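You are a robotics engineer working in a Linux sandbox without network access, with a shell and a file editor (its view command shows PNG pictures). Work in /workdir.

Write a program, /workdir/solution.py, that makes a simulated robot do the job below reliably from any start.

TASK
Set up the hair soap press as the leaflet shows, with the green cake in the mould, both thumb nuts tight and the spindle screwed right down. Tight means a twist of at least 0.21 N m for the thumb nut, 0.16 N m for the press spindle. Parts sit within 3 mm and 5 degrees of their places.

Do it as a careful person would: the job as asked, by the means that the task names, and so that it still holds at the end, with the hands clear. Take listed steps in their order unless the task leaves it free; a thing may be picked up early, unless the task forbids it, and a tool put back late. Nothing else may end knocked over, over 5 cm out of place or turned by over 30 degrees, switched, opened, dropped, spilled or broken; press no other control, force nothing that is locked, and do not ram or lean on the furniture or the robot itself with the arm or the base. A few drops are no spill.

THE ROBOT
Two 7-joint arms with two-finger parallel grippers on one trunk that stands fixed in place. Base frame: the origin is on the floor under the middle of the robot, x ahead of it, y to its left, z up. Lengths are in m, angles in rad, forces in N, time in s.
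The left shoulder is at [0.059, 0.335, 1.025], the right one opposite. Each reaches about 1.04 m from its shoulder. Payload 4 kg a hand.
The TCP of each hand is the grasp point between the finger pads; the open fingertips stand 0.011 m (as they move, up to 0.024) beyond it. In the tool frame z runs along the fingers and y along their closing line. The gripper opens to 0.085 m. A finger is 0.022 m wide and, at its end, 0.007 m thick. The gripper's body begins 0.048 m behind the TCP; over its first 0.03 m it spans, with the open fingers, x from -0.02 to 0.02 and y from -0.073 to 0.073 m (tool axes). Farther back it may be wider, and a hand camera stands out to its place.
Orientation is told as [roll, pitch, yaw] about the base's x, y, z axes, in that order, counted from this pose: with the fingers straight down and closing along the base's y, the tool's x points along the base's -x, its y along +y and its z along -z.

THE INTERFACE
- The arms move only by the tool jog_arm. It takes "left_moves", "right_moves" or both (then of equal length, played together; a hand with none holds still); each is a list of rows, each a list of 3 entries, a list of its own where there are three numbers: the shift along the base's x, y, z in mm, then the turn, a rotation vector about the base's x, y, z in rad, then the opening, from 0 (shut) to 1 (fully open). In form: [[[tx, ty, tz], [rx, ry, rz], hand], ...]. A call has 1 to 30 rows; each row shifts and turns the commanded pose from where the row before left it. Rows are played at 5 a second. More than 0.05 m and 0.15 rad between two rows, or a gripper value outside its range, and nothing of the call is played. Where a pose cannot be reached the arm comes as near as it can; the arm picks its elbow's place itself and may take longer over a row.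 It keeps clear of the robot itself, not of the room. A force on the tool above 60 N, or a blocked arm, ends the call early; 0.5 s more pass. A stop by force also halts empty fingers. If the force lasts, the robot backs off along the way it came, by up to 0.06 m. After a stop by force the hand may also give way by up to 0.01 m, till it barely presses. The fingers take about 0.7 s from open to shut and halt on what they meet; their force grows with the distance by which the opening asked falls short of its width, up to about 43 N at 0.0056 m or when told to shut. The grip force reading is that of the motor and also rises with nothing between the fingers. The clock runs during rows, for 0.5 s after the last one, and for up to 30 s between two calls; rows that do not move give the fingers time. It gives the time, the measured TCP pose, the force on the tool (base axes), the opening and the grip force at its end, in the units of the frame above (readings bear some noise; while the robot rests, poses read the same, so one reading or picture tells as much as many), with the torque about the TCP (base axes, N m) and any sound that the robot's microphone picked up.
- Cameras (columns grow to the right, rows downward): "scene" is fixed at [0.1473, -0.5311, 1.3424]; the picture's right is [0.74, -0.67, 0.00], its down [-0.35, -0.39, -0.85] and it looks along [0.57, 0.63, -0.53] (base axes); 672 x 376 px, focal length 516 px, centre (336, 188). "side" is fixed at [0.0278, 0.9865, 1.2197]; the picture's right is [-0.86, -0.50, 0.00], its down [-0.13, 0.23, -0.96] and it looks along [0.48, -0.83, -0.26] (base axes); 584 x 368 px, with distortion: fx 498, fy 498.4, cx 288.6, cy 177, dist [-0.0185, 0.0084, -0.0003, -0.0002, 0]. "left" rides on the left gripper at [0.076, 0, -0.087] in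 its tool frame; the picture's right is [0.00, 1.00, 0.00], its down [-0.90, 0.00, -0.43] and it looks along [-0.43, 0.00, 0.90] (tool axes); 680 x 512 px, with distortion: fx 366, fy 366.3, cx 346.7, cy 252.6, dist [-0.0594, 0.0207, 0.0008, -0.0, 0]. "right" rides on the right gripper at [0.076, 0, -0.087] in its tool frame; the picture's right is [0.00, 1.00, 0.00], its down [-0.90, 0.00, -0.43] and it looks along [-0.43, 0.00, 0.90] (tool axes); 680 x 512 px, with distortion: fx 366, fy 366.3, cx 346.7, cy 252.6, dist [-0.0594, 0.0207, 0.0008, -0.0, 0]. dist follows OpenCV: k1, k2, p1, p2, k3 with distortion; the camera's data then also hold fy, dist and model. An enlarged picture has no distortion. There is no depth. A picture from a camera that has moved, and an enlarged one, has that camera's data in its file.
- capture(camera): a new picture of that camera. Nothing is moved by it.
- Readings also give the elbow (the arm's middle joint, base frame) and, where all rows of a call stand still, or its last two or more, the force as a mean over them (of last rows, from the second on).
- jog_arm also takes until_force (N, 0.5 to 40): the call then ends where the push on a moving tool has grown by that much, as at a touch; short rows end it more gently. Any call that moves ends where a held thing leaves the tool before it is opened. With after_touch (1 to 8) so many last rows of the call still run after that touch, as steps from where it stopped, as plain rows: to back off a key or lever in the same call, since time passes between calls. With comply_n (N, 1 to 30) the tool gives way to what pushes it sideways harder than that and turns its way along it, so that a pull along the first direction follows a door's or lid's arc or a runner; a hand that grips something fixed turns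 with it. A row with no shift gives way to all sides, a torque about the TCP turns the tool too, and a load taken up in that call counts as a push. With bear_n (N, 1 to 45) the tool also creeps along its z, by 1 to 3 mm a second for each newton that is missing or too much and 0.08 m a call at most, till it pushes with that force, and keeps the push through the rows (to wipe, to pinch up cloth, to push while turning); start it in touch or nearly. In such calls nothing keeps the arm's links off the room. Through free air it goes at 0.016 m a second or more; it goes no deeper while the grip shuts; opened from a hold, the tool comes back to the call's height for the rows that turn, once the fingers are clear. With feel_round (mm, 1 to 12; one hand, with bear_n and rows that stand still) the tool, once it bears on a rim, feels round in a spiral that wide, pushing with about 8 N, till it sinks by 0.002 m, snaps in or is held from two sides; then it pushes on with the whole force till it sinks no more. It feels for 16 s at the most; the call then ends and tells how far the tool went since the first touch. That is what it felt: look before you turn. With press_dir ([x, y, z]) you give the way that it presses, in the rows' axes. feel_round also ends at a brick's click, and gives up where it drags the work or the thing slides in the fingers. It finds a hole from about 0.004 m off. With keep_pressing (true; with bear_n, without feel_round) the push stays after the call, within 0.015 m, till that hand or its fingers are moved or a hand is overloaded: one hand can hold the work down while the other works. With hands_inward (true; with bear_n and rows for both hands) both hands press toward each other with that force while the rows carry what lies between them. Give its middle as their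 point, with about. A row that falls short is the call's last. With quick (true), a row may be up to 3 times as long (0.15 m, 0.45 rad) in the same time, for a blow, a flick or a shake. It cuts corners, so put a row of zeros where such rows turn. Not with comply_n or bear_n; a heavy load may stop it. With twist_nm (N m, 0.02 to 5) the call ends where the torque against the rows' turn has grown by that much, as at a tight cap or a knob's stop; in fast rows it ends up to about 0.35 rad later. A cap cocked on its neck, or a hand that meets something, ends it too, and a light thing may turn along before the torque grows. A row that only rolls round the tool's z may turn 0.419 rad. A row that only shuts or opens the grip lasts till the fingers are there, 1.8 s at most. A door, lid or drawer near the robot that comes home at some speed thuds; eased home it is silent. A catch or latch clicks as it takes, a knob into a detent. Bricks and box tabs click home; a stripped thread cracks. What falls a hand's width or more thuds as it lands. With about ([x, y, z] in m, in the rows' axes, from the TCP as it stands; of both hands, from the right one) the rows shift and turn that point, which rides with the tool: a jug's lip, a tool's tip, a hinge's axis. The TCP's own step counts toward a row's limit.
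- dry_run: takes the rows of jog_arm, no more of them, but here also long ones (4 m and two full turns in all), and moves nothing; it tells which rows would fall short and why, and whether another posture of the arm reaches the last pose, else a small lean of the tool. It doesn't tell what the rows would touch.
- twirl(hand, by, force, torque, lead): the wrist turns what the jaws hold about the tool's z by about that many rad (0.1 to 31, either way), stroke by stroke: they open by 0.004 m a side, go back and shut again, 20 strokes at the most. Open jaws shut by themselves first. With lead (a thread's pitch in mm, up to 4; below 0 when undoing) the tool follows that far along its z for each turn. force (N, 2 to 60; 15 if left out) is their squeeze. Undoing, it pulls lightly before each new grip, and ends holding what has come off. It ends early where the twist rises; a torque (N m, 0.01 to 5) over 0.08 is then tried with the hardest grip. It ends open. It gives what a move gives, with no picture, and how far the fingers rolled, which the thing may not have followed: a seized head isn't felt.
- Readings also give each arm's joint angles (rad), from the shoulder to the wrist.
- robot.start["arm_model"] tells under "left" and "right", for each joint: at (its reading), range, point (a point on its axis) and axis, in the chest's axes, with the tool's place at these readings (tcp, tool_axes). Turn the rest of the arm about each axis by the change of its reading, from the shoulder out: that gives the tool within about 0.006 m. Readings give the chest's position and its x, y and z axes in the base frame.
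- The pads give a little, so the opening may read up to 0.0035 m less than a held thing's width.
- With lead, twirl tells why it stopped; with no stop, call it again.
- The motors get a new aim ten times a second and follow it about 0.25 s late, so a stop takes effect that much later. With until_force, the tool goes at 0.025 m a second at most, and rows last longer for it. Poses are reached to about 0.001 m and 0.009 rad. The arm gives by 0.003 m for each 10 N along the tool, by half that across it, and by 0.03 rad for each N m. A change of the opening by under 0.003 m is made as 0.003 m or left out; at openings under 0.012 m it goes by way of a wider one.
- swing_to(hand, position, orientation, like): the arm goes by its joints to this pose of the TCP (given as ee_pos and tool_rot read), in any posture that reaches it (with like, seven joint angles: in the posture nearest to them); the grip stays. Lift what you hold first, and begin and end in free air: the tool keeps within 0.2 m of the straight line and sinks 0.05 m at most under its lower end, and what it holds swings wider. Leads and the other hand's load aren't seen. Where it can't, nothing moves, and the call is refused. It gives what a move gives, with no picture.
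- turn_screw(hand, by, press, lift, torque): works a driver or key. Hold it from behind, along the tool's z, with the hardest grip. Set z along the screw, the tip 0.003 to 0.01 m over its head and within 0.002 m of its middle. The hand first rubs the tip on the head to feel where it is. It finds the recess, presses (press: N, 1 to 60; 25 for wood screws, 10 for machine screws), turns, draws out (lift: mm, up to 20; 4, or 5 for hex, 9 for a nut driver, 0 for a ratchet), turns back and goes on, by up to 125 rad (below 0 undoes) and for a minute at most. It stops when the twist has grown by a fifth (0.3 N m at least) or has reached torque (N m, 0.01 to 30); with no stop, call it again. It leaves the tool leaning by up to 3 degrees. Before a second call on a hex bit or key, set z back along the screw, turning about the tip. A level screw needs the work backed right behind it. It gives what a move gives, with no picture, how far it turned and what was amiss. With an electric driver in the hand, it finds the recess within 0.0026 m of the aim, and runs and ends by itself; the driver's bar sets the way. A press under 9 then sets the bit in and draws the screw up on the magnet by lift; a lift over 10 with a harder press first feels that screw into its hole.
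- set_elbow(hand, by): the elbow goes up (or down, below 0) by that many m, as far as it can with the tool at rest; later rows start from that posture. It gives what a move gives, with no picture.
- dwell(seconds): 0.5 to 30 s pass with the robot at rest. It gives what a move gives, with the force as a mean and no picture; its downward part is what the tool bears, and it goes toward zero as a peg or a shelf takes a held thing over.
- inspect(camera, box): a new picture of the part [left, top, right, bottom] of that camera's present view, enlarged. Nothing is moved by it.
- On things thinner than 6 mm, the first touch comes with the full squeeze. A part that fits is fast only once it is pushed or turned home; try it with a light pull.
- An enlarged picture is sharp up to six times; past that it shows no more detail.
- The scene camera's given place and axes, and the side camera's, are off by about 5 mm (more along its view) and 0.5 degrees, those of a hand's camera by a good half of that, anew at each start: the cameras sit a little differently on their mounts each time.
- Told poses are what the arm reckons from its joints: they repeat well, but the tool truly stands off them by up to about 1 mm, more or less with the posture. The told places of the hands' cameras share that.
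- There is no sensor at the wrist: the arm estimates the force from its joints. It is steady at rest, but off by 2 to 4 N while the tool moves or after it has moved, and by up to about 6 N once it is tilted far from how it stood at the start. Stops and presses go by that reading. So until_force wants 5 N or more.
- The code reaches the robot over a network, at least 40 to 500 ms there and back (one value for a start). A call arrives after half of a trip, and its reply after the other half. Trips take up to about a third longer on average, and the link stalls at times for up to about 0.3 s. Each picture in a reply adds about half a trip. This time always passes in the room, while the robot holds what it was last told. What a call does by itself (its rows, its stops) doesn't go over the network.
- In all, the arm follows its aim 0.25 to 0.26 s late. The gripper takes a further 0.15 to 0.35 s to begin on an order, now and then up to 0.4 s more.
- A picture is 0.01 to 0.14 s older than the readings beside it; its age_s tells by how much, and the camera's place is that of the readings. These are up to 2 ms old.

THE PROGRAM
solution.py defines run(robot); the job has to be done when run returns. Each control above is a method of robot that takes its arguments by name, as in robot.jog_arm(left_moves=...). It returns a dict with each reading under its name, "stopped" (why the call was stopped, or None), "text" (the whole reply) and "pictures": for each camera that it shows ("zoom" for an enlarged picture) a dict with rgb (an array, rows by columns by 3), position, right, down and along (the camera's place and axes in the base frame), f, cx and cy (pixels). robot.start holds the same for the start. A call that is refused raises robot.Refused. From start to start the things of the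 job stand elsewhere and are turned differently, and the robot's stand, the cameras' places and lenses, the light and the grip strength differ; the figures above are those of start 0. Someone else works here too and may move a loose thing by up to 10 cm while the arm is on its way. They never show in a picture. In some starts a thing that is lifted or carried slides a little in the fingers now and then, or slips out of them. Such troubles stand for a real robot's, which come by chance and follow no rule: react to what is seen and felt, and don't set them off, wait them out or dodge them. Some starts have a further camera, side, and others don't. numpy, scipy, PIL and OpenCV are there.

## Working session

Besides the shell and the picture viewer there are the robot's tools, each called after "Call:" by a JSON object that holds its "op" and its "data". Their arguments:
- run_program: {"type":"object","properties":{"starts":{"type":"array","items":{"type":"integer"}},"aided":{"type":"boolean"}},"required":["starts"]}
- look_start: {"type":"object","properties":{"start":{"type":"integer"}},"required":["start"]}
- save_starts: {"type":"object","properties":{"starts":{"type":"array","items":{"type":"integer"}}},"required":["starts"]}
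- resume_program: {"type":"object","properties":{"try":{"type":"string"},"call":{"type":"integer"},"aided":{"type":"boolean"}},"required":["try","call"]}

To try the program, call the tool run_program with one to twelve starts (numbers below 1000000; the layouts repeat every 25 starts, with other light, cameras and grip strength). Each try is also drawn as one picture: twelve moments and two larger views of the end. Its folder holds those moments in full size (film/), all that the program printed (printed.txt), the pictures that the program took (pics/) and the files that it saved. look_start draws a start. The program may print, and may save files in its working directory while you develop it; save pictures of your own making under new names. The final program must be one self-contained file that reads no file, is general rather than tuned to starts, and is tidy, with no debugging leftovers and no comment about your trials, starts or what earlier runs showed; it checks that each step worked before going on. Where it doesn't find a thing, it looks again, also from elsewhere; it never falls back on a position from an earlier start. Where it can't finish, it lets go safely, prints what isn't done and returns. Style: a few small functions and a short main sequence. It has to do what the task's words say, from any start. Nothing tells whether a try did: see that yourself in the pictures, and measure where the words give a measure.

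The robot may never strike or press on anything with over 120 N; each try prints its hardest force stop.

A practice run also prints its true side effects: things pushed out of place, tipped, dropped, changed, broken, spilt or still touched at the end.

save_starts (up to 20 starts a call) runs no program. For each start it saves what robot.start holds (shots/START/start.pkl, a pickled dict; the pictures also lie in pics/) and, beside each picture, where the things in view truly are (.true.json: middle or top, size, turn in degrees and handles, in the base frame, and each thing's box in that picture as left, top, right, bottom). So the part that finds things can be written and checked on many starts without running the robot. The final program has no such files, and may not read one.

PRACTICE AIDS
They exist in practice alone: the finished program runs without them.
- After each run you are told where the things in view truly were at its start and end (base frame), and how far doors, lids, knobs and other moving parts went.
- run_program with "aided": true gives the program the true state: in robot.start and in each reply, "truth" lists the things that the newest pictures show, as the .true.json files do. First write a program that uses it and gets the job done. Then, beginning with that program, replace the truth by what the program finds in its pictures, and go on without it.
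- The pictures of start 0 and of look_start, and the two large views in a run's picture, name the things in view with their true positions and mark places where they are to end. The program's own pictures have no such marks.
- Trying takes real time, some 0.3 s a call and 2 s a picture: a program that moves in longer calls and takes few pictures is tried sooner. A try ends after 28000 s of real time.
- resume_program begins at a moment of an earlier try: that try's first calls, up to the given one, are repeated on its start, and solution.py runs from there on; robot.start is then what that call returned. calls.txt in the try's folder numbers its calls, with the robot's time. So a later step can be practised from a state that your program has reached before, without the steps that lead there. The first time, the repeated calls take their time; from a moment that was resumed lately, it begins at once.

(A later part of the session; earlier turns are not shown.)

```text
truly, parts that move: green mailer left inner wall turns from 90 (shut) to 0 (open) degrees: 0 at the start, 0 to 0 on the way, 0 at the end; green mailer left front ear turns from 90 (shut) to 0 (open) degrees: -0 at the start, -0 to -0 on the way, -0 at the end; green mailer left wall top turns from 90 (shut) to 0 (open) degrees: 0 at the start, 0 to 0 on the way, 0 at the end; green mailer left outer wall turns from 90 (shut) to 0 (open) degrees: -0 at the start, -0 to -0 on the way, -0 at the end; green mailer front wall turns from 90 (shut) to 0 (open) degrees: 0 at the start, 0 to 0 on the way, 0 at the end; green mailer right front ear turns from 90 (shut) to 0 (open) degrees: -0 at the start, -0 to -0 on the way, -0 at the end; green mailer left back ear turns from 90 (shut) to 0 (open) degrees: 0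 at the start, 0 to 0 on the way, 0 at the end

start 94: the program ran to its end; ended at 1954 s after 764 calls; force stops 0; side effects: none; picture: runs/066_start94/film.png
truly, at the start (base frame, m): press base middle [0.726, -0.092, 0.808], turned -89.0 degrees; flower die middle [0.575, 0.164, 0.761], turned 111.0 degrees; mould ring middle [0.742, 0.132, 0.776], turned 17.0 degrees; soap cake middle [0.636, 0.068, 0.765], turned -142.0 degrees; press piston middle [0.859, 0.178, 0.766], turned -133.0 degrees; press bridge middle [0.544, -0.094, 0.761], turned -88.0 degrees; thumb nut middle [0.629, -0.161, 0.761], turned 121.0 degrees; thumb nut middle [0.547, -0.259, 0.761], turned 100.0 degrees; press spindle middle [0.72, -0.325, 0.775], turned -2.0 degrees; shampoo bar middle [0.638, -0.39, 0.755], turned -94.0 degrees; parts stand middle [0.75, -0.271, 0.766], turned -89.0 degrees; green mailer left inner wall middle [0.658, -0.501, 0.746], turned to 0.0 degrees (shut 90.0, open 0.0); hair oil carton middle [0.758, -0.385, 0.756], turned -94.0 degrees; green mailer left front ear middle [0.572, -0.58, 0.746], turned to -0.0 degrees (shut 90.0, open 0.0); green mailer left wall top middle [0.658, -0.535, 0.746], turned to 0.0 degrees (shut 90.0, open 0.0); green mailer left outer wall middle [0.658, -0.57, 0.746], turned to -0.0 degrees (shut 90.0, open 0.0)
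truly, at the end (base frame, m): press base middle [0.726, -0.092, 0.808], turned -89.0 degrees; flower die middle [0.726, -0.092, 0.772], turned 71.0 degrees; mould ring middle [0.787, 0.088, 0.776], turned 16.0 degrees; soap cake middle [0.637, 0.074, 0.765], turned -139.0 degrees; press piston middle [0.859, 0.178, 0.766], turned -133.0 degrees; press bridge middle [0.544, -0.094, 0.761], turned -88.0 degrees; thumb nut middle [0.629, -0.161, 0.761], turned 121.0 degrees; thumb nut middle [0.547, -0.259, 0.761], turned 100.0 degrees; press spindle middle [0.72, -0.325, 0.775], turned -2.0 degrees; green mailer left front ear middle [0.572, -0.58, 0.746], turned to -0.0 degrees (shut 90.0, open 0.0); green mailer left inner wall middle [0.658, -0.501, 0.746], turned to 0.0 degrees (shut 90.0, open 0.0); green mailer left wall top middle [0.658, -0.535, 0.746], turned to 0.0 degrees (shut 90.0, open 0.0); shampoo bar middle [0.638, -0.39, 0.755], turned -94.0 degrees; green mailer left outer wall middle [0.658, -0.57, 0.746], turned to -0.0 degrees (shut 90.0, open 0.0); green mailer front wall middle [0.571, -0.7, 0.746], turned to 0.0 degrees (shut 90.0, open 0.0); green mailer left back ear middle [0.745, -0.58, 0.746], turned to 0.0 degrees (shut 90.0, open 0.0)
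truly, parts that move: green mailer left inner wall turns from 90 (shut) to 0 (open) degrees: 0 at the start, 0 to 0 on the way, 0 at the end; green mailer left front ear turns from 90 (shut) to 0 (open) degrees: -0 at the start, -0 to -0 on the way, -0 at the end; green mailer left wall top turns from 90 (shut) to 0 (open) degrees: 0 at the start, 0 to 0 on the way, 0 at the end; green mailer left outer wall turns from 90 (shut) to 0 (open) degrees: -0 at the start, -0 to -0 on the way, -0 at the end; green mailer front wall turns from 90 (shut) to 0 (open) degrees: 0 at the start, 0 to 0 on the way, 0 at the end; green mailer left back ear turns from 90 (shut) to 0 (open) degrees: 0 at the start, 0 to 0 on the way, 0 at the end
Trouble: the mould ring has been moved.
Trouble: the mould ring is not on the press.
Trouble: the press has been moved.
Trouble: the right arm was stopped on its way.
Trouble: the soap cake is not on the press.
Trouble: the left arm was stopped on its way.
Trouble: the soap cake is not on the press.
Trouble: the press has been moved.
Trouble: the soap cake is not on the press.
Trouble: the left arm was stopped on its way.
Trouble: the soap cake is not on the press.
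Trouble: the press has been moved.
Trouble: the soap cake is not on the press.
Trouble: the press has been moved.
Trouble: the soap cake is not on the press.
Trouble: the press has been moved.
Trouble: the soap cake is not on the press.
Trouble: the press has been moved.
Trouble: the soap cake is not on the press.
Trouble: the press has been moved.
Trouble: the soap cake is not on the press.
Trouble: the press has been moved.
Trouble: the soap cake is not on the press.
Trouble: the press has been moved.
Trouble: the soap cake is not on the press.
Trouble: the press has been moved.
Trouble: the soap cake is not on the press.
Trouble: the press has been moved.
Trouble: the soap cake is not on the press.
Trouble: the press has been moved.
Trouble: the soap cake is not on the press.
Stopped: the soap cake is not in its place. Not done: soap cake, press piston, press bridge, thumb nut, thumb nut, press spindle.

start 95: the program ran to its end; ended at 1823 s after 729 calls; force stops 0; side effects: none; picture: runs/066_start95/film.png
truly, at the start (base frame, m): press base middle [0.715, 0.107, 0.808], turned -35.0 degrees; flower die middle [0.529, 0.312, 0.763], turned 119.0 degrees; mould ring middle [0.713, 0.285, 0.776], turned -92.0 degrees; soap cake middle [0.649, 0.362, 0.765], turned 93.0 degrees; press piston middle [0.743, 0.391, 0.767], turned 136.0 degrees; press bridge middle [0.579, 0.134, 0.761], turned -92.0 degrees; thumb nut middle [0.563, -0.003, 0.761], turned 9.0 degrees; thumb nut middle [0.647, -0.082, 0.761], turned -12.0 degrees; press spindle middle [0.77, -0.154, 0.765], turned -70.0 degrees; work board middle [0.769, 0.128, 0.749], turned -92.0 degrees; shampoo bar middle [0.638, -0.19, 0.755], turned -94.0 degrees
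truly, at the end (base frame, m): press base middle [0.716, 0.107, 0.808], turned -35.0 degrees; flower die middle [0.715, 0.107, 0.772], turned 105.0 degrees; mould ring middle [0.715, 0.107, 0.793], turned -102.0 degrees; soap cake middle [0.715, 0.106, 0.792], turned 76.0 degrees; press piston middle [0.715, 0.107, 0.819], turned 112.0 degrees; press bridge middle [0.716, 0.107, 0.846], turned 145.0 degrees; thumb nut middle [0.658, 0.147, 0.86], turned -2.0 degrees; thumb nut middle [0.773, 0.066, 0.86], turned -28.0 degrees; press spindle middle [0.716, 0.107, 0.862], turned -27.0 degrees; green mailer front wall middle [0.57, -0.5, 0.746], turned to 0.0 degrees (shut 90.0, open 0.0); green mailer left front ear middle [0.571, -0.38, 0.746], turned to -0.0 degrees (shut 90.0, open 0.0); green mailer right front ear middle [0.571, -0.62, 0.746], turned to -0.0 degrees (shut 90.0, open 0.0); green mailer middle [0.658, -0.5, 0.746], turned -90.0 degrees; green mailer left outer wall middle [0.658, -0.37, 0.746], turned to -0.0 degrees (shut 90.0, open 0.0); green mailer right outer wall middle [0.658, -0.63, 0.746], turned to -0.0 degrees (shut 90.0, open 0.0); green mailer left wall top middle [0.658, -0.335, 0.746], turned to 0.0 degrees (shut 90.0, open 0.0)
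truly, parts that move: green mailer left front ear turns from 90 (shut) to 0 (open) degrees: -0 at the start, -0 to -0 on the way, -0 at the end; green mailer left inner wall turns from 90 (shut) to 0 (open) degrees: 0 at the start, 0 to 0 on the way, 0 at the end; green mailer left wall top turns from 90 (shut) to 0 (open) degrees: 0 at the start, 0 to 0 on the way, 0 at the end; green mailer left outer wall turns from 90 (shut) to 0 (open) degrees: -0 at the start, -0 to -0 on the way, -0 at the end; green mailer front wall turns from 90 (shut) to 0 (open) degrees: 0 at the start, 0 to 0 on the way, 0 at the end; green mailer right front ear turns from 90 (shut) to 0 (open) degrees: -0 at the start, -0 to -0 on the way, -0 at the end; green mailer right outer wall turns from 90 (shut) to 0 (open) degrees: -0 at the start, -0 to -0 on the way, -0 at the end; green mailer left back ear turns from 90 (shut) to 0 (open) degrees: 0 at the start, 0 to 0 on the way, 0 at the end
Trouble: the left arm was stopped on its way.
Trouble: the thumb nut is not on the press.
```

```bash
cd /workdir; for s in 85 86 94; do ls runs/066_start$s/pics/*.png | wc -l; done; cat dev/off2.py; cat dev/t64.py | head -40; sed -n 1,80p runs/066_start94/calls.txt | cut -c1-170
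```

```text
201
145
233
"""offline helper: rebuild views from a run's pics"""
import json, sys, numpy as np, cv2, importlib.util
from PIL import Image
exec(open('/workdir/dev/final_v1.py').read() if len(sys.argv) < 2 or not sys.argv[1].endswith('.py') else open(sys.argv[1]).read())
np.set_printoptions(precision=2, suppress=True, linewidth=200)
def pic(run, n):
    j = json.load(open(f'/workdir/runs/{run}/pics/{n:03d}_zoom.json'))
    j['rgb'] = np.array(Image.open(f'/workdir/runs/{run}/pics/{n:03d}_zoom.png').convert('RGB'))
    return j
def tool_of(j):
    R = np.array([j['right'], j['down'], j['along']]).T
    u, _, vt = np.linalg.svd(R)
    return Pose(j['position'], u @ vt) @ CAMERA.inv
def calib(run, a, b):
    js = [pic(run, a), pic(run, b)]; tool = tool_of(js[0])
    views = [View(j, tool @ CAMERA) for j in js]
    camera, middle = views[0].camera, tool @ PADS.middle
    score, seen = best(locate(views, PADS, middle + camera.axis * depth, [tool.R], (6 * MM,) * 3, 1.5 * MM) for depth in (-7 * MM, 0, 7 * MM))
    return seen.inv @ camera
def view(run, n, cam, width):
    j = pic(run, n); tool = tool_of(j); v = View(j, tool @ cam); v.block_out_hand(tool, width); v.tool = tool
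    return v
def draw(v, *things):
    im = np.clip(v.rgb * (0.6 + 0.4 * v.free[..., None]), 0, 255).astype(np.uint8)
    for t in things:
        for a in v.outline(t.shape, t.pose)[1]:
            cv2.circle(im, tuple(int(k) for k in np.clip(np.round(a * 16), -1e6, 1e6)), 18, (255, 0, 255), -1, cv2.LINE_AA, 4)
    return im[..., ::-1]
import sys
exec(open('/workdir/dev/off2.py').read())
import os
run = '060_start77'
ns = sorted(int(f[:3]) for f in os.listdir(f'/workdir/runs/{run}/pics') if f.endswith('zoom.png'))
cams = dict(left=calib(run, *ns[:2]), right=calib(run, *ns[2:4]))
for pair in ((174, 177), (186, 189), (211, 213)):
  for side in ('left', 'right'):
    vs = [view(run, n, cams[side], 0.057 if pair[0] < 200 else WIDEST) for n in pair]
    base = Thing(BASE, Pose((0.74, 0.011, 0.754), turn(z=78 * DEG)))
    on = lambda b: [Thing(s, b + UP * z * MM) for s, z in ((DIE, 9), (RING, 17))]
    for v in vs: v.screens = on(base.pose) + [Thing(CAKE, base.pose + UP * 0.027)]
    sb, b = locate(vs, BASE, base.middle, [base.pose.R], (0.012, 0.012, 0), 2 * MM)
    w = Thing(CAKE, b + UP * 0.027)
    s, p = locate(vs, CAKE, w.middle, [w.pose.R], (0.004, 0.004, 0.006), 2 * MM)
    s2, p2 = locate(vs, CAKE, w.middle + UP * 0.02, [t @ w.pose.R for t in LEANING], (0.012, 0.012, 0.02), 4 * MM)
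    print(pair, side, 'base %.2f' % sb, b.p / MM, '| cake %.2f' % s, (p @ CAKE.middle - w.middle) / MM, 'tilt %.0f' % (p.tilt / DEG), '| askew %.2f' % s2, (p2 @ CAKE.middle - w.middle) / MM, 'tilt %.0f' % (p2.tilt / DEG))
1 1.0 s jog_arm
2 9.1 s swing_to
3 9.2 s inspect
4 9.3 s inspect
5 10.8 s jog_arm
6 19.1 s swing_to
7 19.2 s inspect
8 19.3 s inspect
9 20.6 s jog_arm
10 21.3 s swing_to
11 21.4 s inspect
12 22.4 s jog_arm
13 23.2 s swing_to
14 23.3 s inspect
15 24.3 s jog_arm
16 28.6 s swing_to
17 28.6 s inspect
18 29.6 s jog_arm
19 33.9 s swing_to
20 33.9 s inspect
21 64.9 s jog_arm
22 67.8 s swing_to
23 69.6 s jog_arm
24 69.6 s inspect
25 72.1 s jog_arm
26 72.2 s inspect
27 77.3 s jog_arm
28 79.8 s swing_to
29 85.3 s jog_arm
30 85.4 s inspect
31 88.0 s jog_arm
32 88.1 s inspect
33 93.0 s jog_arm
34 93.1 s inspect
35 95.8 s jog_arm
36 95.8 s inspect
37 99.9 s jog_arm
38 104.7 s jog_arm
39 104.7 s inspect
40 107.5 s jog_arm
41 109.6 s jog_arm
42 111.4 s jog_arm
43 114.9 s jog_arm
44 114.9 s inspect
45 115.7 s inspect
46 117.6 s jog_arm
47 122.5 s jog_arm
48 124.3 s jog_arm
49 125.7 s jog_arm
50 127.5 s jog_arm
51 129.4 s jog_arm
52 129.5 s inspect
53 132.2 s jog_arm
54 132.3 s inspect
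55 134.2 s jog_arm
56 136.6 s swing_to
57 141.5 s jog_arm
58 141.6 s inspect
59 144.3 s jog_arm
60 144.3 s inspect
61 147.9 s jog_arm
62 147.9 s inspect
63 150.4 s jog_arm
64 150.5 s inspect
65 155.7 s jog_arm
66 159.5 s jog_arm
67 159.5 s inspect
68 160.7 s jog_arm
69 162.1 s jog_arm
70 163.9 s jog_arm
71 167.0 s jog_arm
72 167.1 s inspect
73 169.8 s jog_arm
74 169.8 s inspect
75 172.8 s jog_arm
76 173.7 s jog_arm
77 175.5 s jog_arm
78 176.5 s jog_arm
79 180.5 s swing_to
80 180.5 s inspect
```

View /workdir/runs/066_start94/film.png

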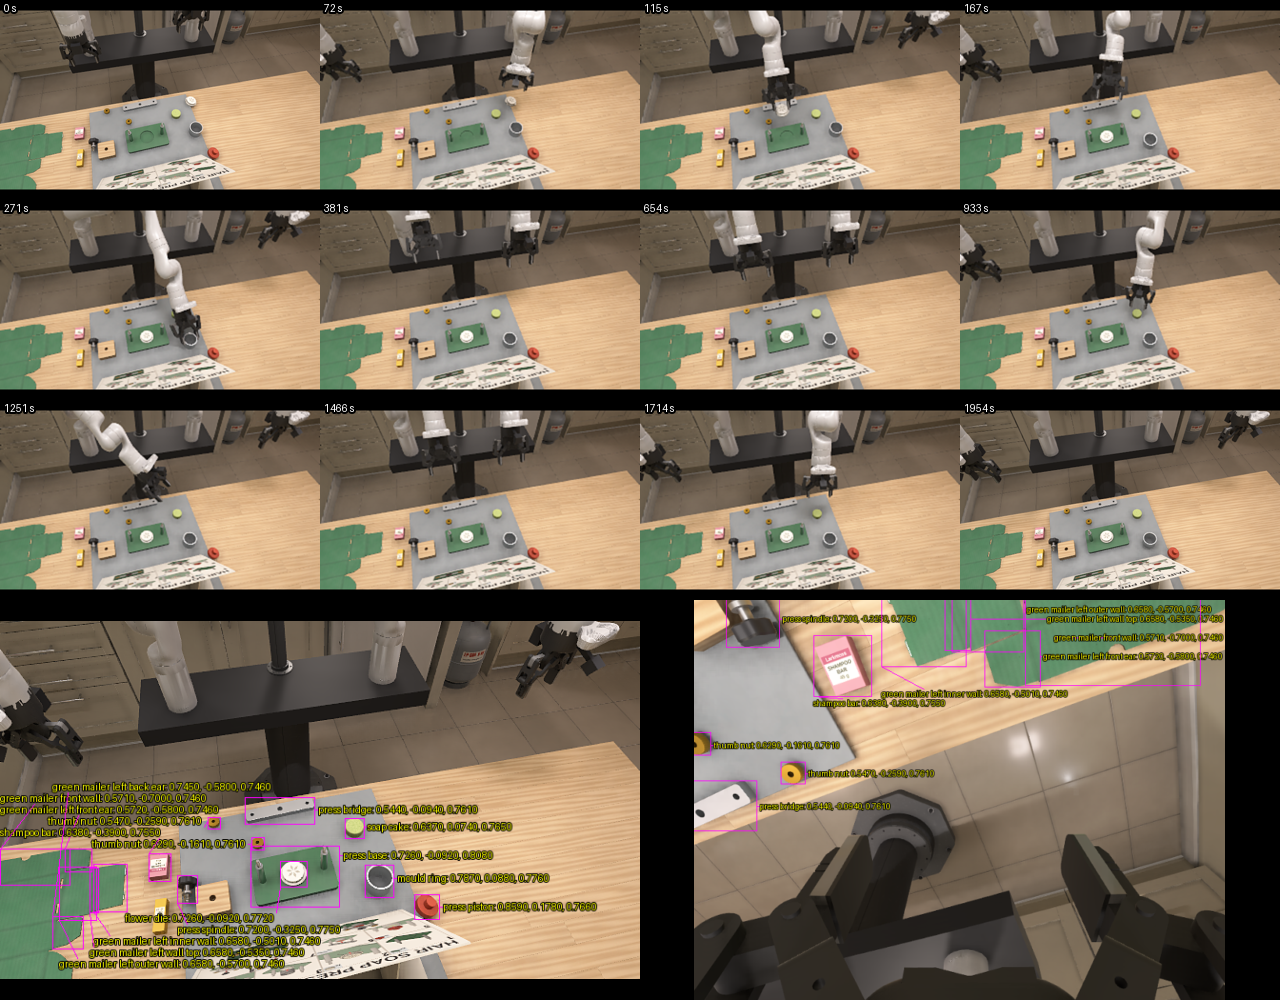

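```bash
cd /workdir; sed -n 81,135p runs/066_start94/calls.txt | awk '{printf "%s:%s ", $1,$4} END {print ""}'; ls runs/066_start94/pics | grep png | sed -n 1,60p | tr '\n' ' '; cat dev/mont.py
```

```text
81:jog_arm 82:swing_to 83:inspect 84:jog_arm 85:swing_to 86:inspect 87:jog_arm 88:swing_to 89:inspect 90:jog_arm 91:swing_to 92:jog_arm 93:inspect 94:jog_arm 95:inspect 96:jog_arm 97:swing_to 98:jog_arm 99:inspect 100:jog_arm 101:inspect 102:jog_arm 103:inspect 104:jog_arm 105:inspect 106:jog_arm 107:jog_arm 108:inspect 109:jog_arm 110:jog_arm 111:jog_arm 112:jog_arm 113:inspect 114:inspect 115:jog_arm 116:jog_arm 117:jog_arm 118:jog_arm 119:jog_arm 120:jog_arm 121:jog_arm 122:inspect 123:jog_arm 124:inspect 125:jog_arm 126:swing_to 127:jog_arm 128:inspect 129:jog_arm 130:inspect 131:jog_arm 132:swing_to 133:jog_arm 134:inspect 135:jog_arm 
000_left.png 000_right.png 000_scene.png 000_side.png 004_zoom.png 005_zoom.png 009_zoom.png 010_zoom.png 013_zoom.png 016_zoom.png 020_zoom.png 024_zoom.png 029_zoom.png 032_zoom.png 038_zoom.png 040_zoom.png 043_zoom.png 045_zoom.png 049_zoom.png 056_zoom.png 057_zoom.png 066_zoom.png 068_zoom.png 073_zoom.png 076_zoom.png 078_zoom.png 080_zoom.png 084_zoom.png 090_zoom.png 092_zoom.png 099_zoom.png 102_zoom.png 106_zoom.png 109_zoom.png 114_zoom.png 116_zoom.png 121_zoom.png 123_zoom.png 126_zoom.png 128_zoom.png 131_zoom.png 137_zoom.png 138_zoom.png 147_zoom.png 149_zoom.png 154_zoom.png 156_zoom.png 161_zoom.png 163_zoom.png 167_zoom.png 175_zoom.png 177_zoom.png 184_zoom.png 187_zoom.png 191_zoom.png 194_zoom.png 199_zoom.png 201_zoom.png 203_zoom.png 205_zoom.png import sys
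from PIL import Image, ImageDraw
def mont(files,out,cols=2,scale=1.0):
    ims=[Image.open(f).convert('RGB') for f in files]
    w=int(max(i.width for i in ims)*scale);h=int(max(i.height for i in ims)*scale)
    W=Image.new('RGB',(w*cols,h*((len(ims)+cols-1)//cols)))
    for k,(i,f) in enumerate(zip(ims,files)):
        i=i.resize((int(i.width*scale),int(i.height*scale)),Image.LANCZOS)
        ImageDraw.Draw(i).text((3,3),f.split('/')[-1],fill=(255,0,255))
        W.paste(i,(w*(k%cols),h*(k//cols)))
    W.save(out)
if __name__=='__main__':
    mont(sys.argv[4:],sys.argv[1],int(sys.argv[2]),float(sys.argv[3]))
```

View /workdir/runs/066_start86/film.png

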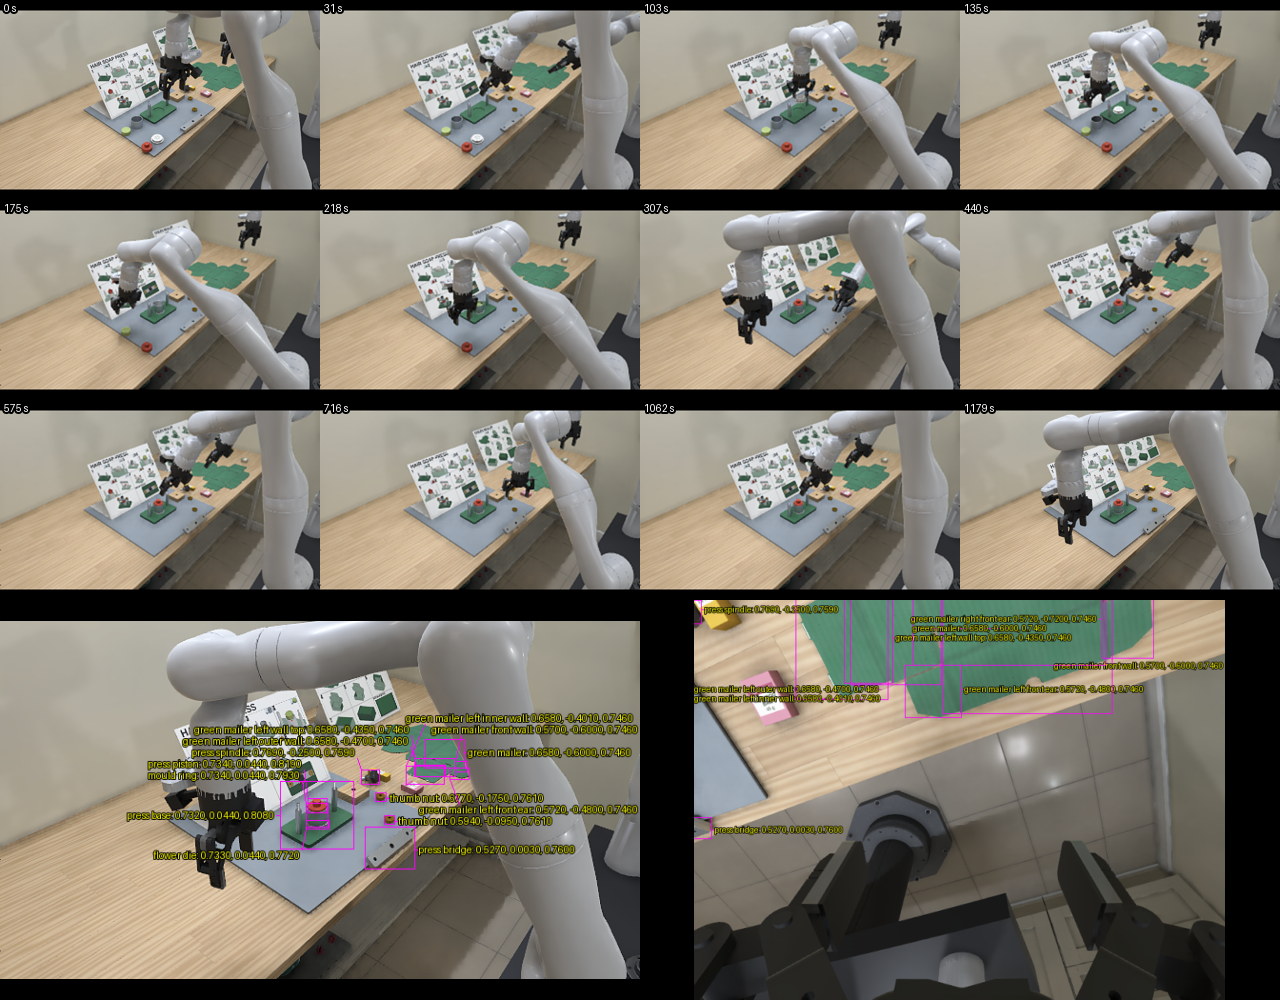

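View /workdir/runs/066_start85/film.png

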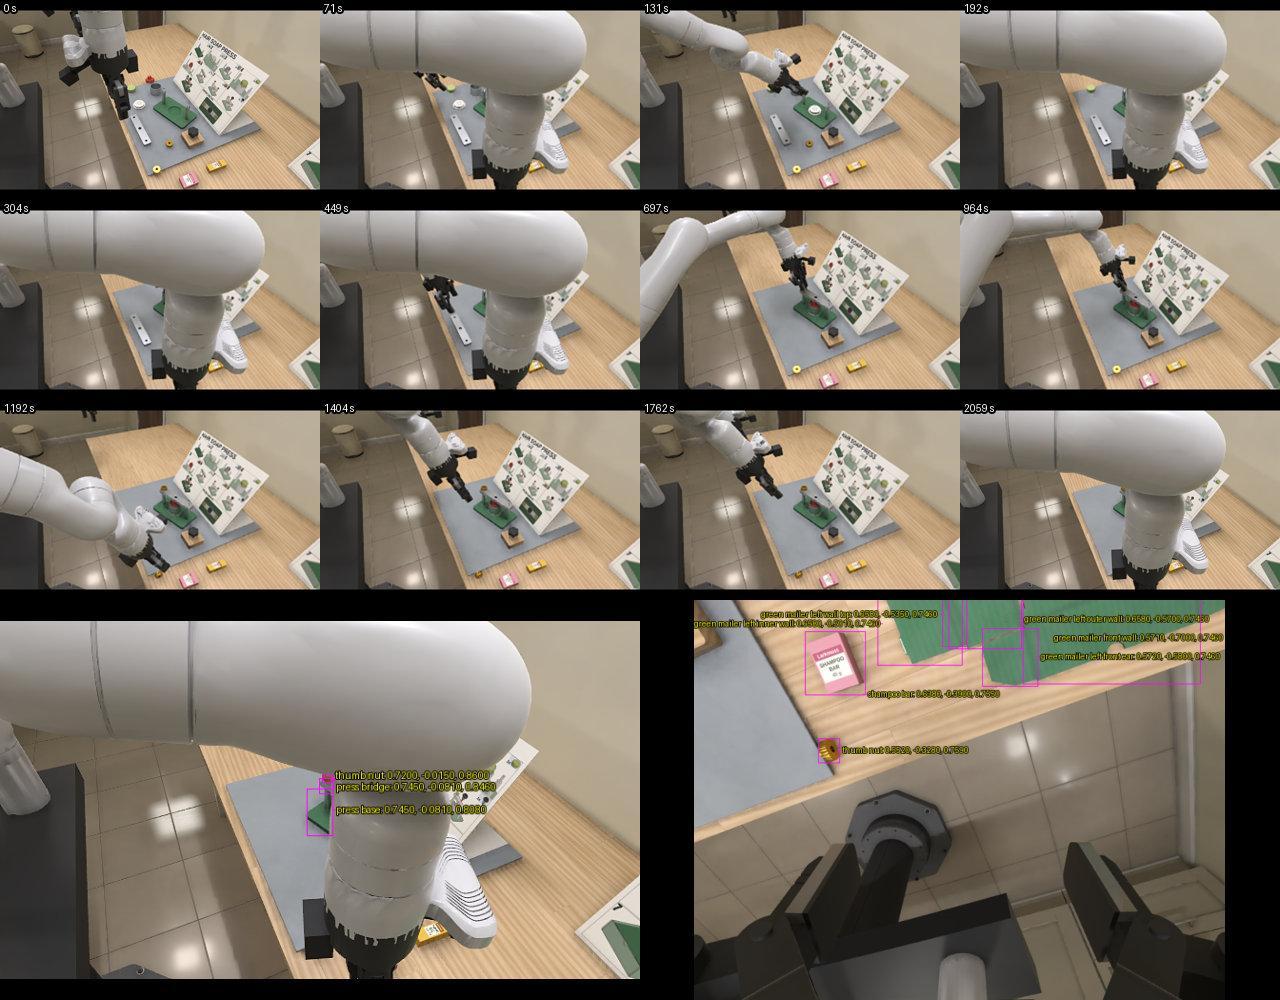

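```bash
cd /workdir; p=runs/066_start94/pics; python3 dev/mont.py /tmp/m94.png 4 0.45 $p/{131,137,138,147,149,154,156,161}_zoom.png; p=runs/066_start86/pics; ls $p | grep zoom.png | sed -n 55,100p | cut -c1-3 | tr '\n' ' '; echo; awk '{printf "%s:%s:%s ", $1,$2,substr($4,1,3)} END {print ""}' <(sed -n 135,230p runs/066_start86/calls.txt);  p=runs/066_start85/pics; ls $p | grep zoom.png | tail -42 | cut -c1-3 | tr '\n' ' '
```

```text
199 202 205 210 212 214 216 220 223 226 229 234 236 239 242 246 249 254 256 258 260 263 266 270 273 278 280 283 286 289 292 297 300 302 304 307 310 313 316 321 323 326 329 332 335 340 
135:304.2:jog 136:305.4:jog 137:307.3:jog 138:312.4:jog 139:312.5:ins 140:315.2:jog 141:315.3:ins 142:318.9:jog 143:320.3:jog 144:322.1:jog 145:323.1:jog 146:327.1:swi 147:327.2:ins 148:329.3:jog 149:333.3:swi 150:333.4:ins 151:334.5:jog 152:337.7:swi 153:337.8:ins 154:338.9:jog 155:342.5:swi 156:342.6:ins 157:373.6:jog 158:376.9:swi 159:380.4:jog 160:380.5:ins 161:383.6:jog 162:383.7:ins 163:387.7:jog 164:392.3:swi 165:392.4:ins 166:393.6:jog 167:397.9:swi 168:398.0:ins 169:399.1:jog 170:403.4:swi 171:403.4:ins 172:404.6:jog 173:408.9:swi 174:408.9:ins 175:440.0:jog 176:442.9:swi 177:445.5:jog 178:445.6:ins 179:448.1:jog 180:448.2:ins 181:452.7:jog 182:452.8:ins 183:455.6:jog 184:455.7:ins 185:459.4:jog 186:463.4:swi 187:463.5:ins 188:464.6:jog 189:468.6:swi 190:468.7:ins 191:469.8:jog 192:473.1:swi 193:473.2:ins 194:474.3:jog 195:477.8:swi 196:477.9:ins 197:509.0:jog 198:512.3:swi 199:515.7:jog 200:515.8:ins 201:518.9:jog 202:519.0:ins 203:523.0:jog 204:527.7:swi 205:527.8:ins 206:528.9:jog 207:533.2:swi 208:533.3:ins 209:534.4:jog 210:538.7:swi 211:538.8:ins 212:539.9:jog 213:544.2:swi 214:544.3:ins 215:575.4:jog 216:578.3:swi 217:580.7:jog 218:580.8:ins 219:583.3:jog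 220:583.4:ins 221:588.0:jog 222:588.1:ins 223:590.9:jog 224:591.0:ins 225:594.9:jog 226:598.8:swi 227:599.0:ins 228:600.1:jog 229:604.1:swi 230:604.2:ins 
686 689 693 695 697 699 702 705 708 711 716 718 720 722 725 728 731 734 738 740 742 744 748 751 754 757 761 763 767 769 772 775 778 781 786 788 790 792 795 798 801 804 
```

View /tmp/m94.png

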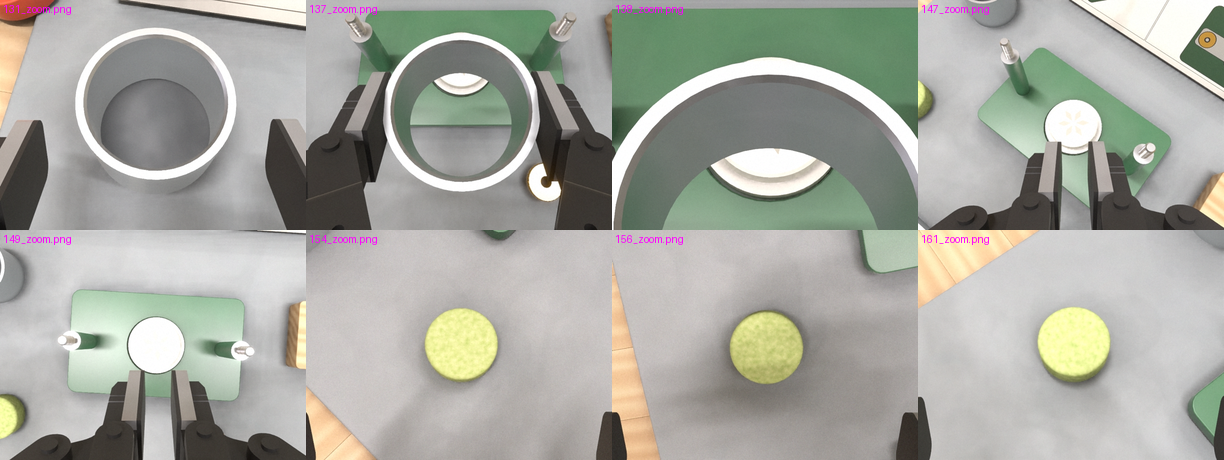

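```bash
cd /workdir; p=runs/066_start86/pics; ls $p | grep zoom.png | sed -n 38,56p | cut -c1-3 | tr '\n' ' '; python3 dev/mont.py /tmp/m86.png 4 0.45 $p/{199,202,205,210,212,214,216,220}_zoom.png; p=runs/066_start85/pics;  python3 dev/mont.py /tmp/m85.png 4 0.45 $p/{748,751,754,757,761,763,767,769,772,775,778,781,786,788,790,792}_zoom.png
```

```text
138 141 143 148 150 152 154 158 167 169 176 179 182 185 190 192 195 199 202 
```

View /tmp/m86.png

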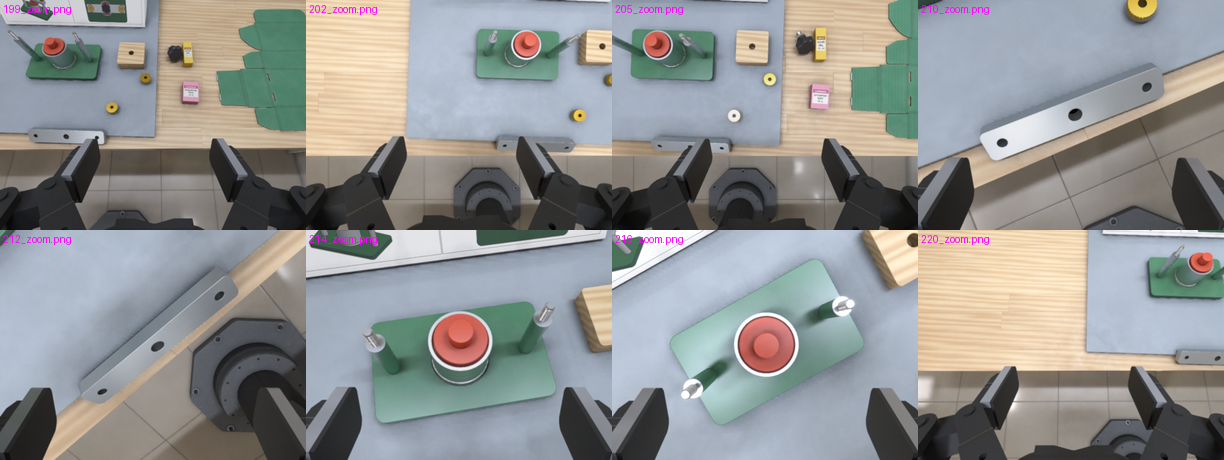

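View /tmp/m85.png

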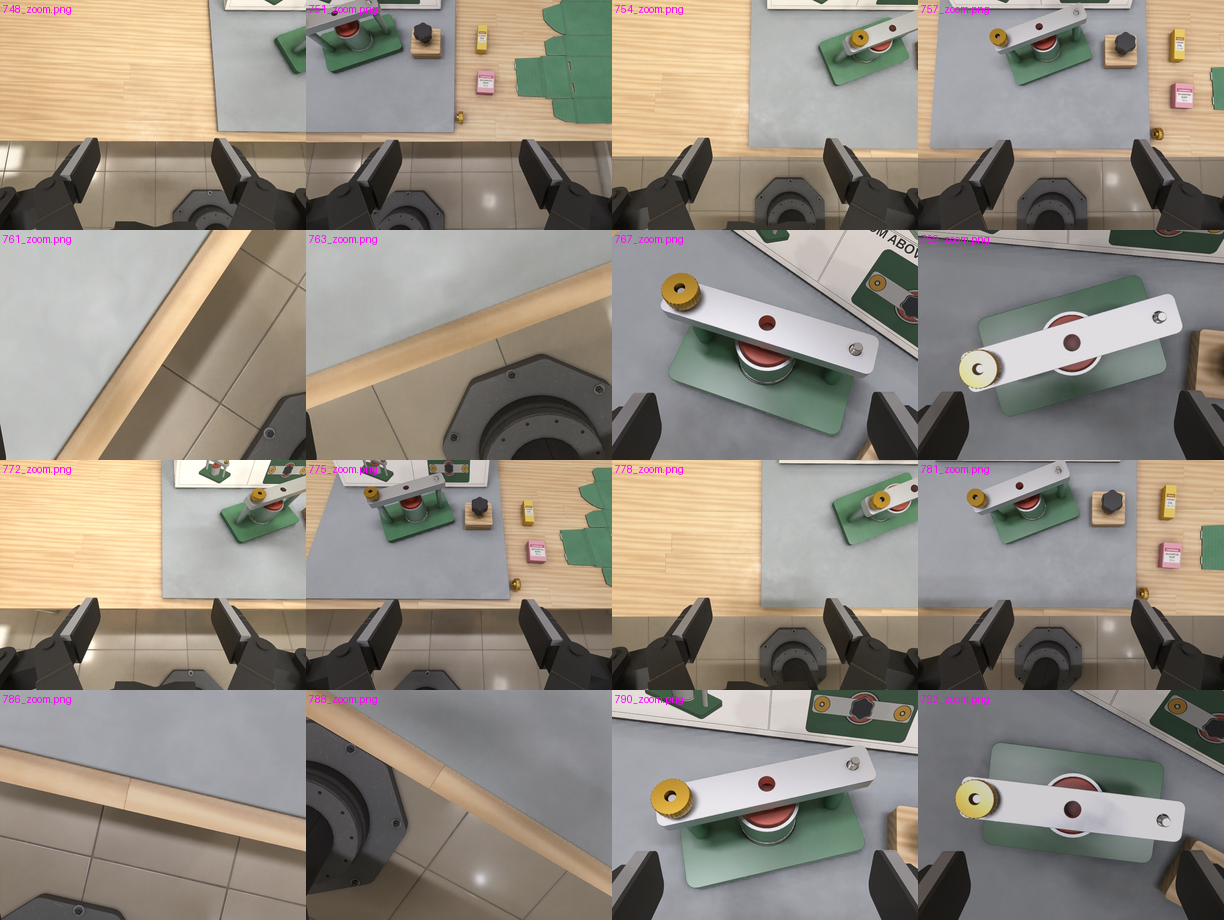

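```bash
cd /workdir; cat dev/hooks.py | head -150; cat dev/quiet.py; cat dev/build.sh; cat dev/ed.py; nproc
```

```text
# ---------------------------------------------------------------- dev hooks
import pickle, time
np.set_printoptions(precision=2, suppress=True, linewidth=200)
DEV = dict(truth={}, n=0, last=None, leaf=1.0)
def note(*a):
    print(*a)
def truth_near(shape, c):
    T = DEV["truth"].get(shape.name, [])
    return min(T, key=lambda t: norm(c - t["centre"])) if T else None
def log(tag, thing, score=0, rel=None):
    s = ""
    c = thing.pose @ (UP * thing.shape.height / 2)
    t = truth_near(thing.shape, c)
    if t:
        s = " err %s tilt %d" % (np.round((c - t["centre"]) / MM, 1), t["tilt"])
    if rel is not None:
        s += " rel %s yaw %.2f" % (np.round((rel.pose.inv @ thing.pose.p) / MM, 1), (rel.pose.inv @ thing.pose).yaw / DEG)
    print(tag, thing.shape.name, "%.2f" % score, np.round(c / MM).astype(int), "tilt %.1f" % (thing.pose.tilt / DEG) + s)
def load_log(tag, arm, score, seen):
    held = arm.load
    c = arm.tool @ held.pose @ (UP * held.shape.height / 2)
    t = truth_near(held.shape, c)
    s = " TRUE %s tilt %d vs %.1f" % (arm.tool.R.T @ (t["centre"] - c) / MM, t["tilt"], (arm.tool @ held.pose).tilt / DEG) if t else ""
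    print("load", tag, "%.2f" % score, "shift", (seen.middle - held.middle) / MM, "tilt", np.cross(held.pose.axis, seen.pose.axis) / DEG, "width", arm.width, s)
def true_height(arm, part):
    return ""
def truths():
    b = np.array(DEV['truth']['press base'][0]['centre'])
    print('TRUE', {n.split()[-1]: [np.round((np.array(t['centre']) - b) / MM, 1).tolist() + [t['tilt']] for t in T] for n, T in DEV['truth'].items() if norm((np.array(T[0]['centre']) - b)[:2]) < 0.08})
def work(bench, robot, first, mounted=False):
    for step in STEPS[first:]:
        if not mounted:
            checkpoint(bench, robot); mount(bench, step)
        mounted = False
        if step.pitch:
            checkpoint(bench, robot, "t"); tighten(bench, step)
    for arm in bench.arms: bench.park(arm)
    checkpoint(bench, robot)
def watch(arm, poses):
    b = DEV.get("bench")
    if b and b.furniture:
        pts = np.vstack([hand_points(0.04), arm.load.points]) if arm.load else hand_points(0.04)
        g = min(b.furniture[2].gaps(p @ pts).min() for p in poses[::2])
        if g < 0.015: print("   !! leaflet gap %.0f" % (g / MM))
def show(view, *things):
    im = np.clip(view.rgb * (0.6 + 0.4 * view.free[..., None]), 0, 255).astype(np.uint8)
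    for t in things:
        for a in view.outline(t.shape, t.pose)[1]:
            cv2.circle(im, tuple(int(k) for k in np.clip(np.round(a * 16), -1e6, 1e6)), 18, (255, 0, 255), -1, cv2.LINE_AA, 4)
    cv2.imwrite("v%03d_%s.jpg" % (DEV["n"], things[0].shape.name.split()[-1]), im[..., ::-1]); DEV["n"] += 1
class Spy:
    def __init__(self, robot):
        self._r = robot; self.start = robot.start; self.Refused = robot.Refused; self.calls = 0; self._note(robot.start); self.t0 = time.time()
    def _note(self, r):
        if "left_force" in r: DEV["last"] = r
        new = {}
        for t in r.get("truth", []):
            if "centre" in t: new.setdefault(t["name"], []).append(t)
        DEV["truth"].update(new)
    def __getattr__(self, name):
        f = getattr(self._r, name)
        def call(**k):
            try:
                r = f(**k)
            except self.Refused as e:
                print("   [REFUSED %s]" % name, str(e)[:300]); raise
            self.calls += 1; self._note(r)
            if r.get("stopped") and "as much as was asked" not in str(r["stopped"]): print("   [stop %d]" % self.calls, str(r["stopped"])[:250])
            for line in r["text"].split("\n"):
                if any(w in line.lower() for w in ("sound", "heard", "short", "click", "thud", "crack")) and name != "dry_run": print("   [%d %s]" % (self.calls, name), line[:250])
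            for s in ("left", "right"):
                if name in ("jog_arm", "swing_to") and (s + "_moves" in k or k.get("hand") == s):
                    j = np.array(r[s + "_joint angles"]); lim = np.array([3.054, 2.199, 3.054, 2.53, 3.054, 2.042, 3.054])
                    if (abs(j) > lim - 0.15).any() or abs(r[s + "_elbow"][1]) < 0.05 or r[s + "_elbow"][2] < 1.0 or (name == "swing_to" and DEV.get("joints")):
                        print("   [%d joints %s]" % (self.calls, s), j, "elbow", r[s + "_elbow"])
            return r
        return call
def checkpoint(bench, robot, tag=''):
    print("=== checkpoint", str(len(bench.press)) + tag, "calls", robot.calls, "time", DEV["last"]["time"], "real %.0f cpu %.0f" % (time.time() - robot.t0, time.process_time()))
    if "press base" in DEV["truth"] and len(bench.press) in (5, 9): truths()
    enc = lambda ts: [(t.shape.name, t.pose.p, t.pose.R) for t in ts]
    pickle.dump(dict(f=enc(bench.furniture), l=enc(bench.loose), p=enc(bench.press), arms=[(a.shoulder, a.camera.p, a.camera.R, a.opening) for a in bench.arms]), open("state%d%s.pkl" % (len(bench.press), tag), "wb"))
def resumed(robot, path):
    st = pickle.load(open(path, "rb"))
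    if "arm_model" not in robot.start:
        robot.start["arm_model"] = {s: {"point": [0, a[0] - robot.start["chest position"]]} for s, a in zip(("left", "right"), st["arms"])}
    robot = Spy(robot)
    bench = Bench(robot); DEV["bench"] = bench
    S = {s.name: s for s in globals().values() if isinstance(s, Shape) and s is not PLAIN_SPINDLE}
    dec = lambda ts: [Thing(S[n], Pose(p, R)) for n, p, R in ts]
    bench.furniture, bench.loose, bench.press = dec(st["f"]), dec(st["l"]), dec(st["p"])
    bench.surveys = 1
    for a, s in zip(bench.arms, st["arms"]): a.camera = Pose(s[1], s[2]); a.opening = s[3]
    return bench, robot
def keep(tag, views):
    pickle.dump([dict(rgb=cv2.imencode(".png", np.clip(v.rgb, 0, 255).round().astype(np.uint8))[1], free=cv2.imencode(".png", v.free)[1], p=v.camera.p, R=v.camera.R, f=v.f, centre=v.centre) for v in views] + [dict(DEV["truth"])], open("k%03d_%s.pkl" % (DEV["n"], tag), "wb")); DEV["n"] += 1


import builtins
_log = open("log.txt", "w", buffering=1)
def print(*a):
    builtins.print(*a, file=_log)
    if str(a[0]).startswith("Stopped"): builtins.print(*a)
#!/bin/bash
cd /workdir; cat src/[a-z]_*.py "$@" > solution.py; python3 -c "import ast;ast.parse(open('solution.py').read())" && wc -l solution.py
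def sub(path, a, b):
    s=open(path).read()
    assert s.count(a)==1, (path, s.count(a), a)
    open(path,'w').write(s.replace(a,b))
A,B,C,D,E,F,G=('/workdir/src/'+n+'.py' for n in ('a_head','b_shapes','c_vision','d_arm','e_plan','f_bench','g_job'))
H='/workdir/dev/hooks.py'
2
```

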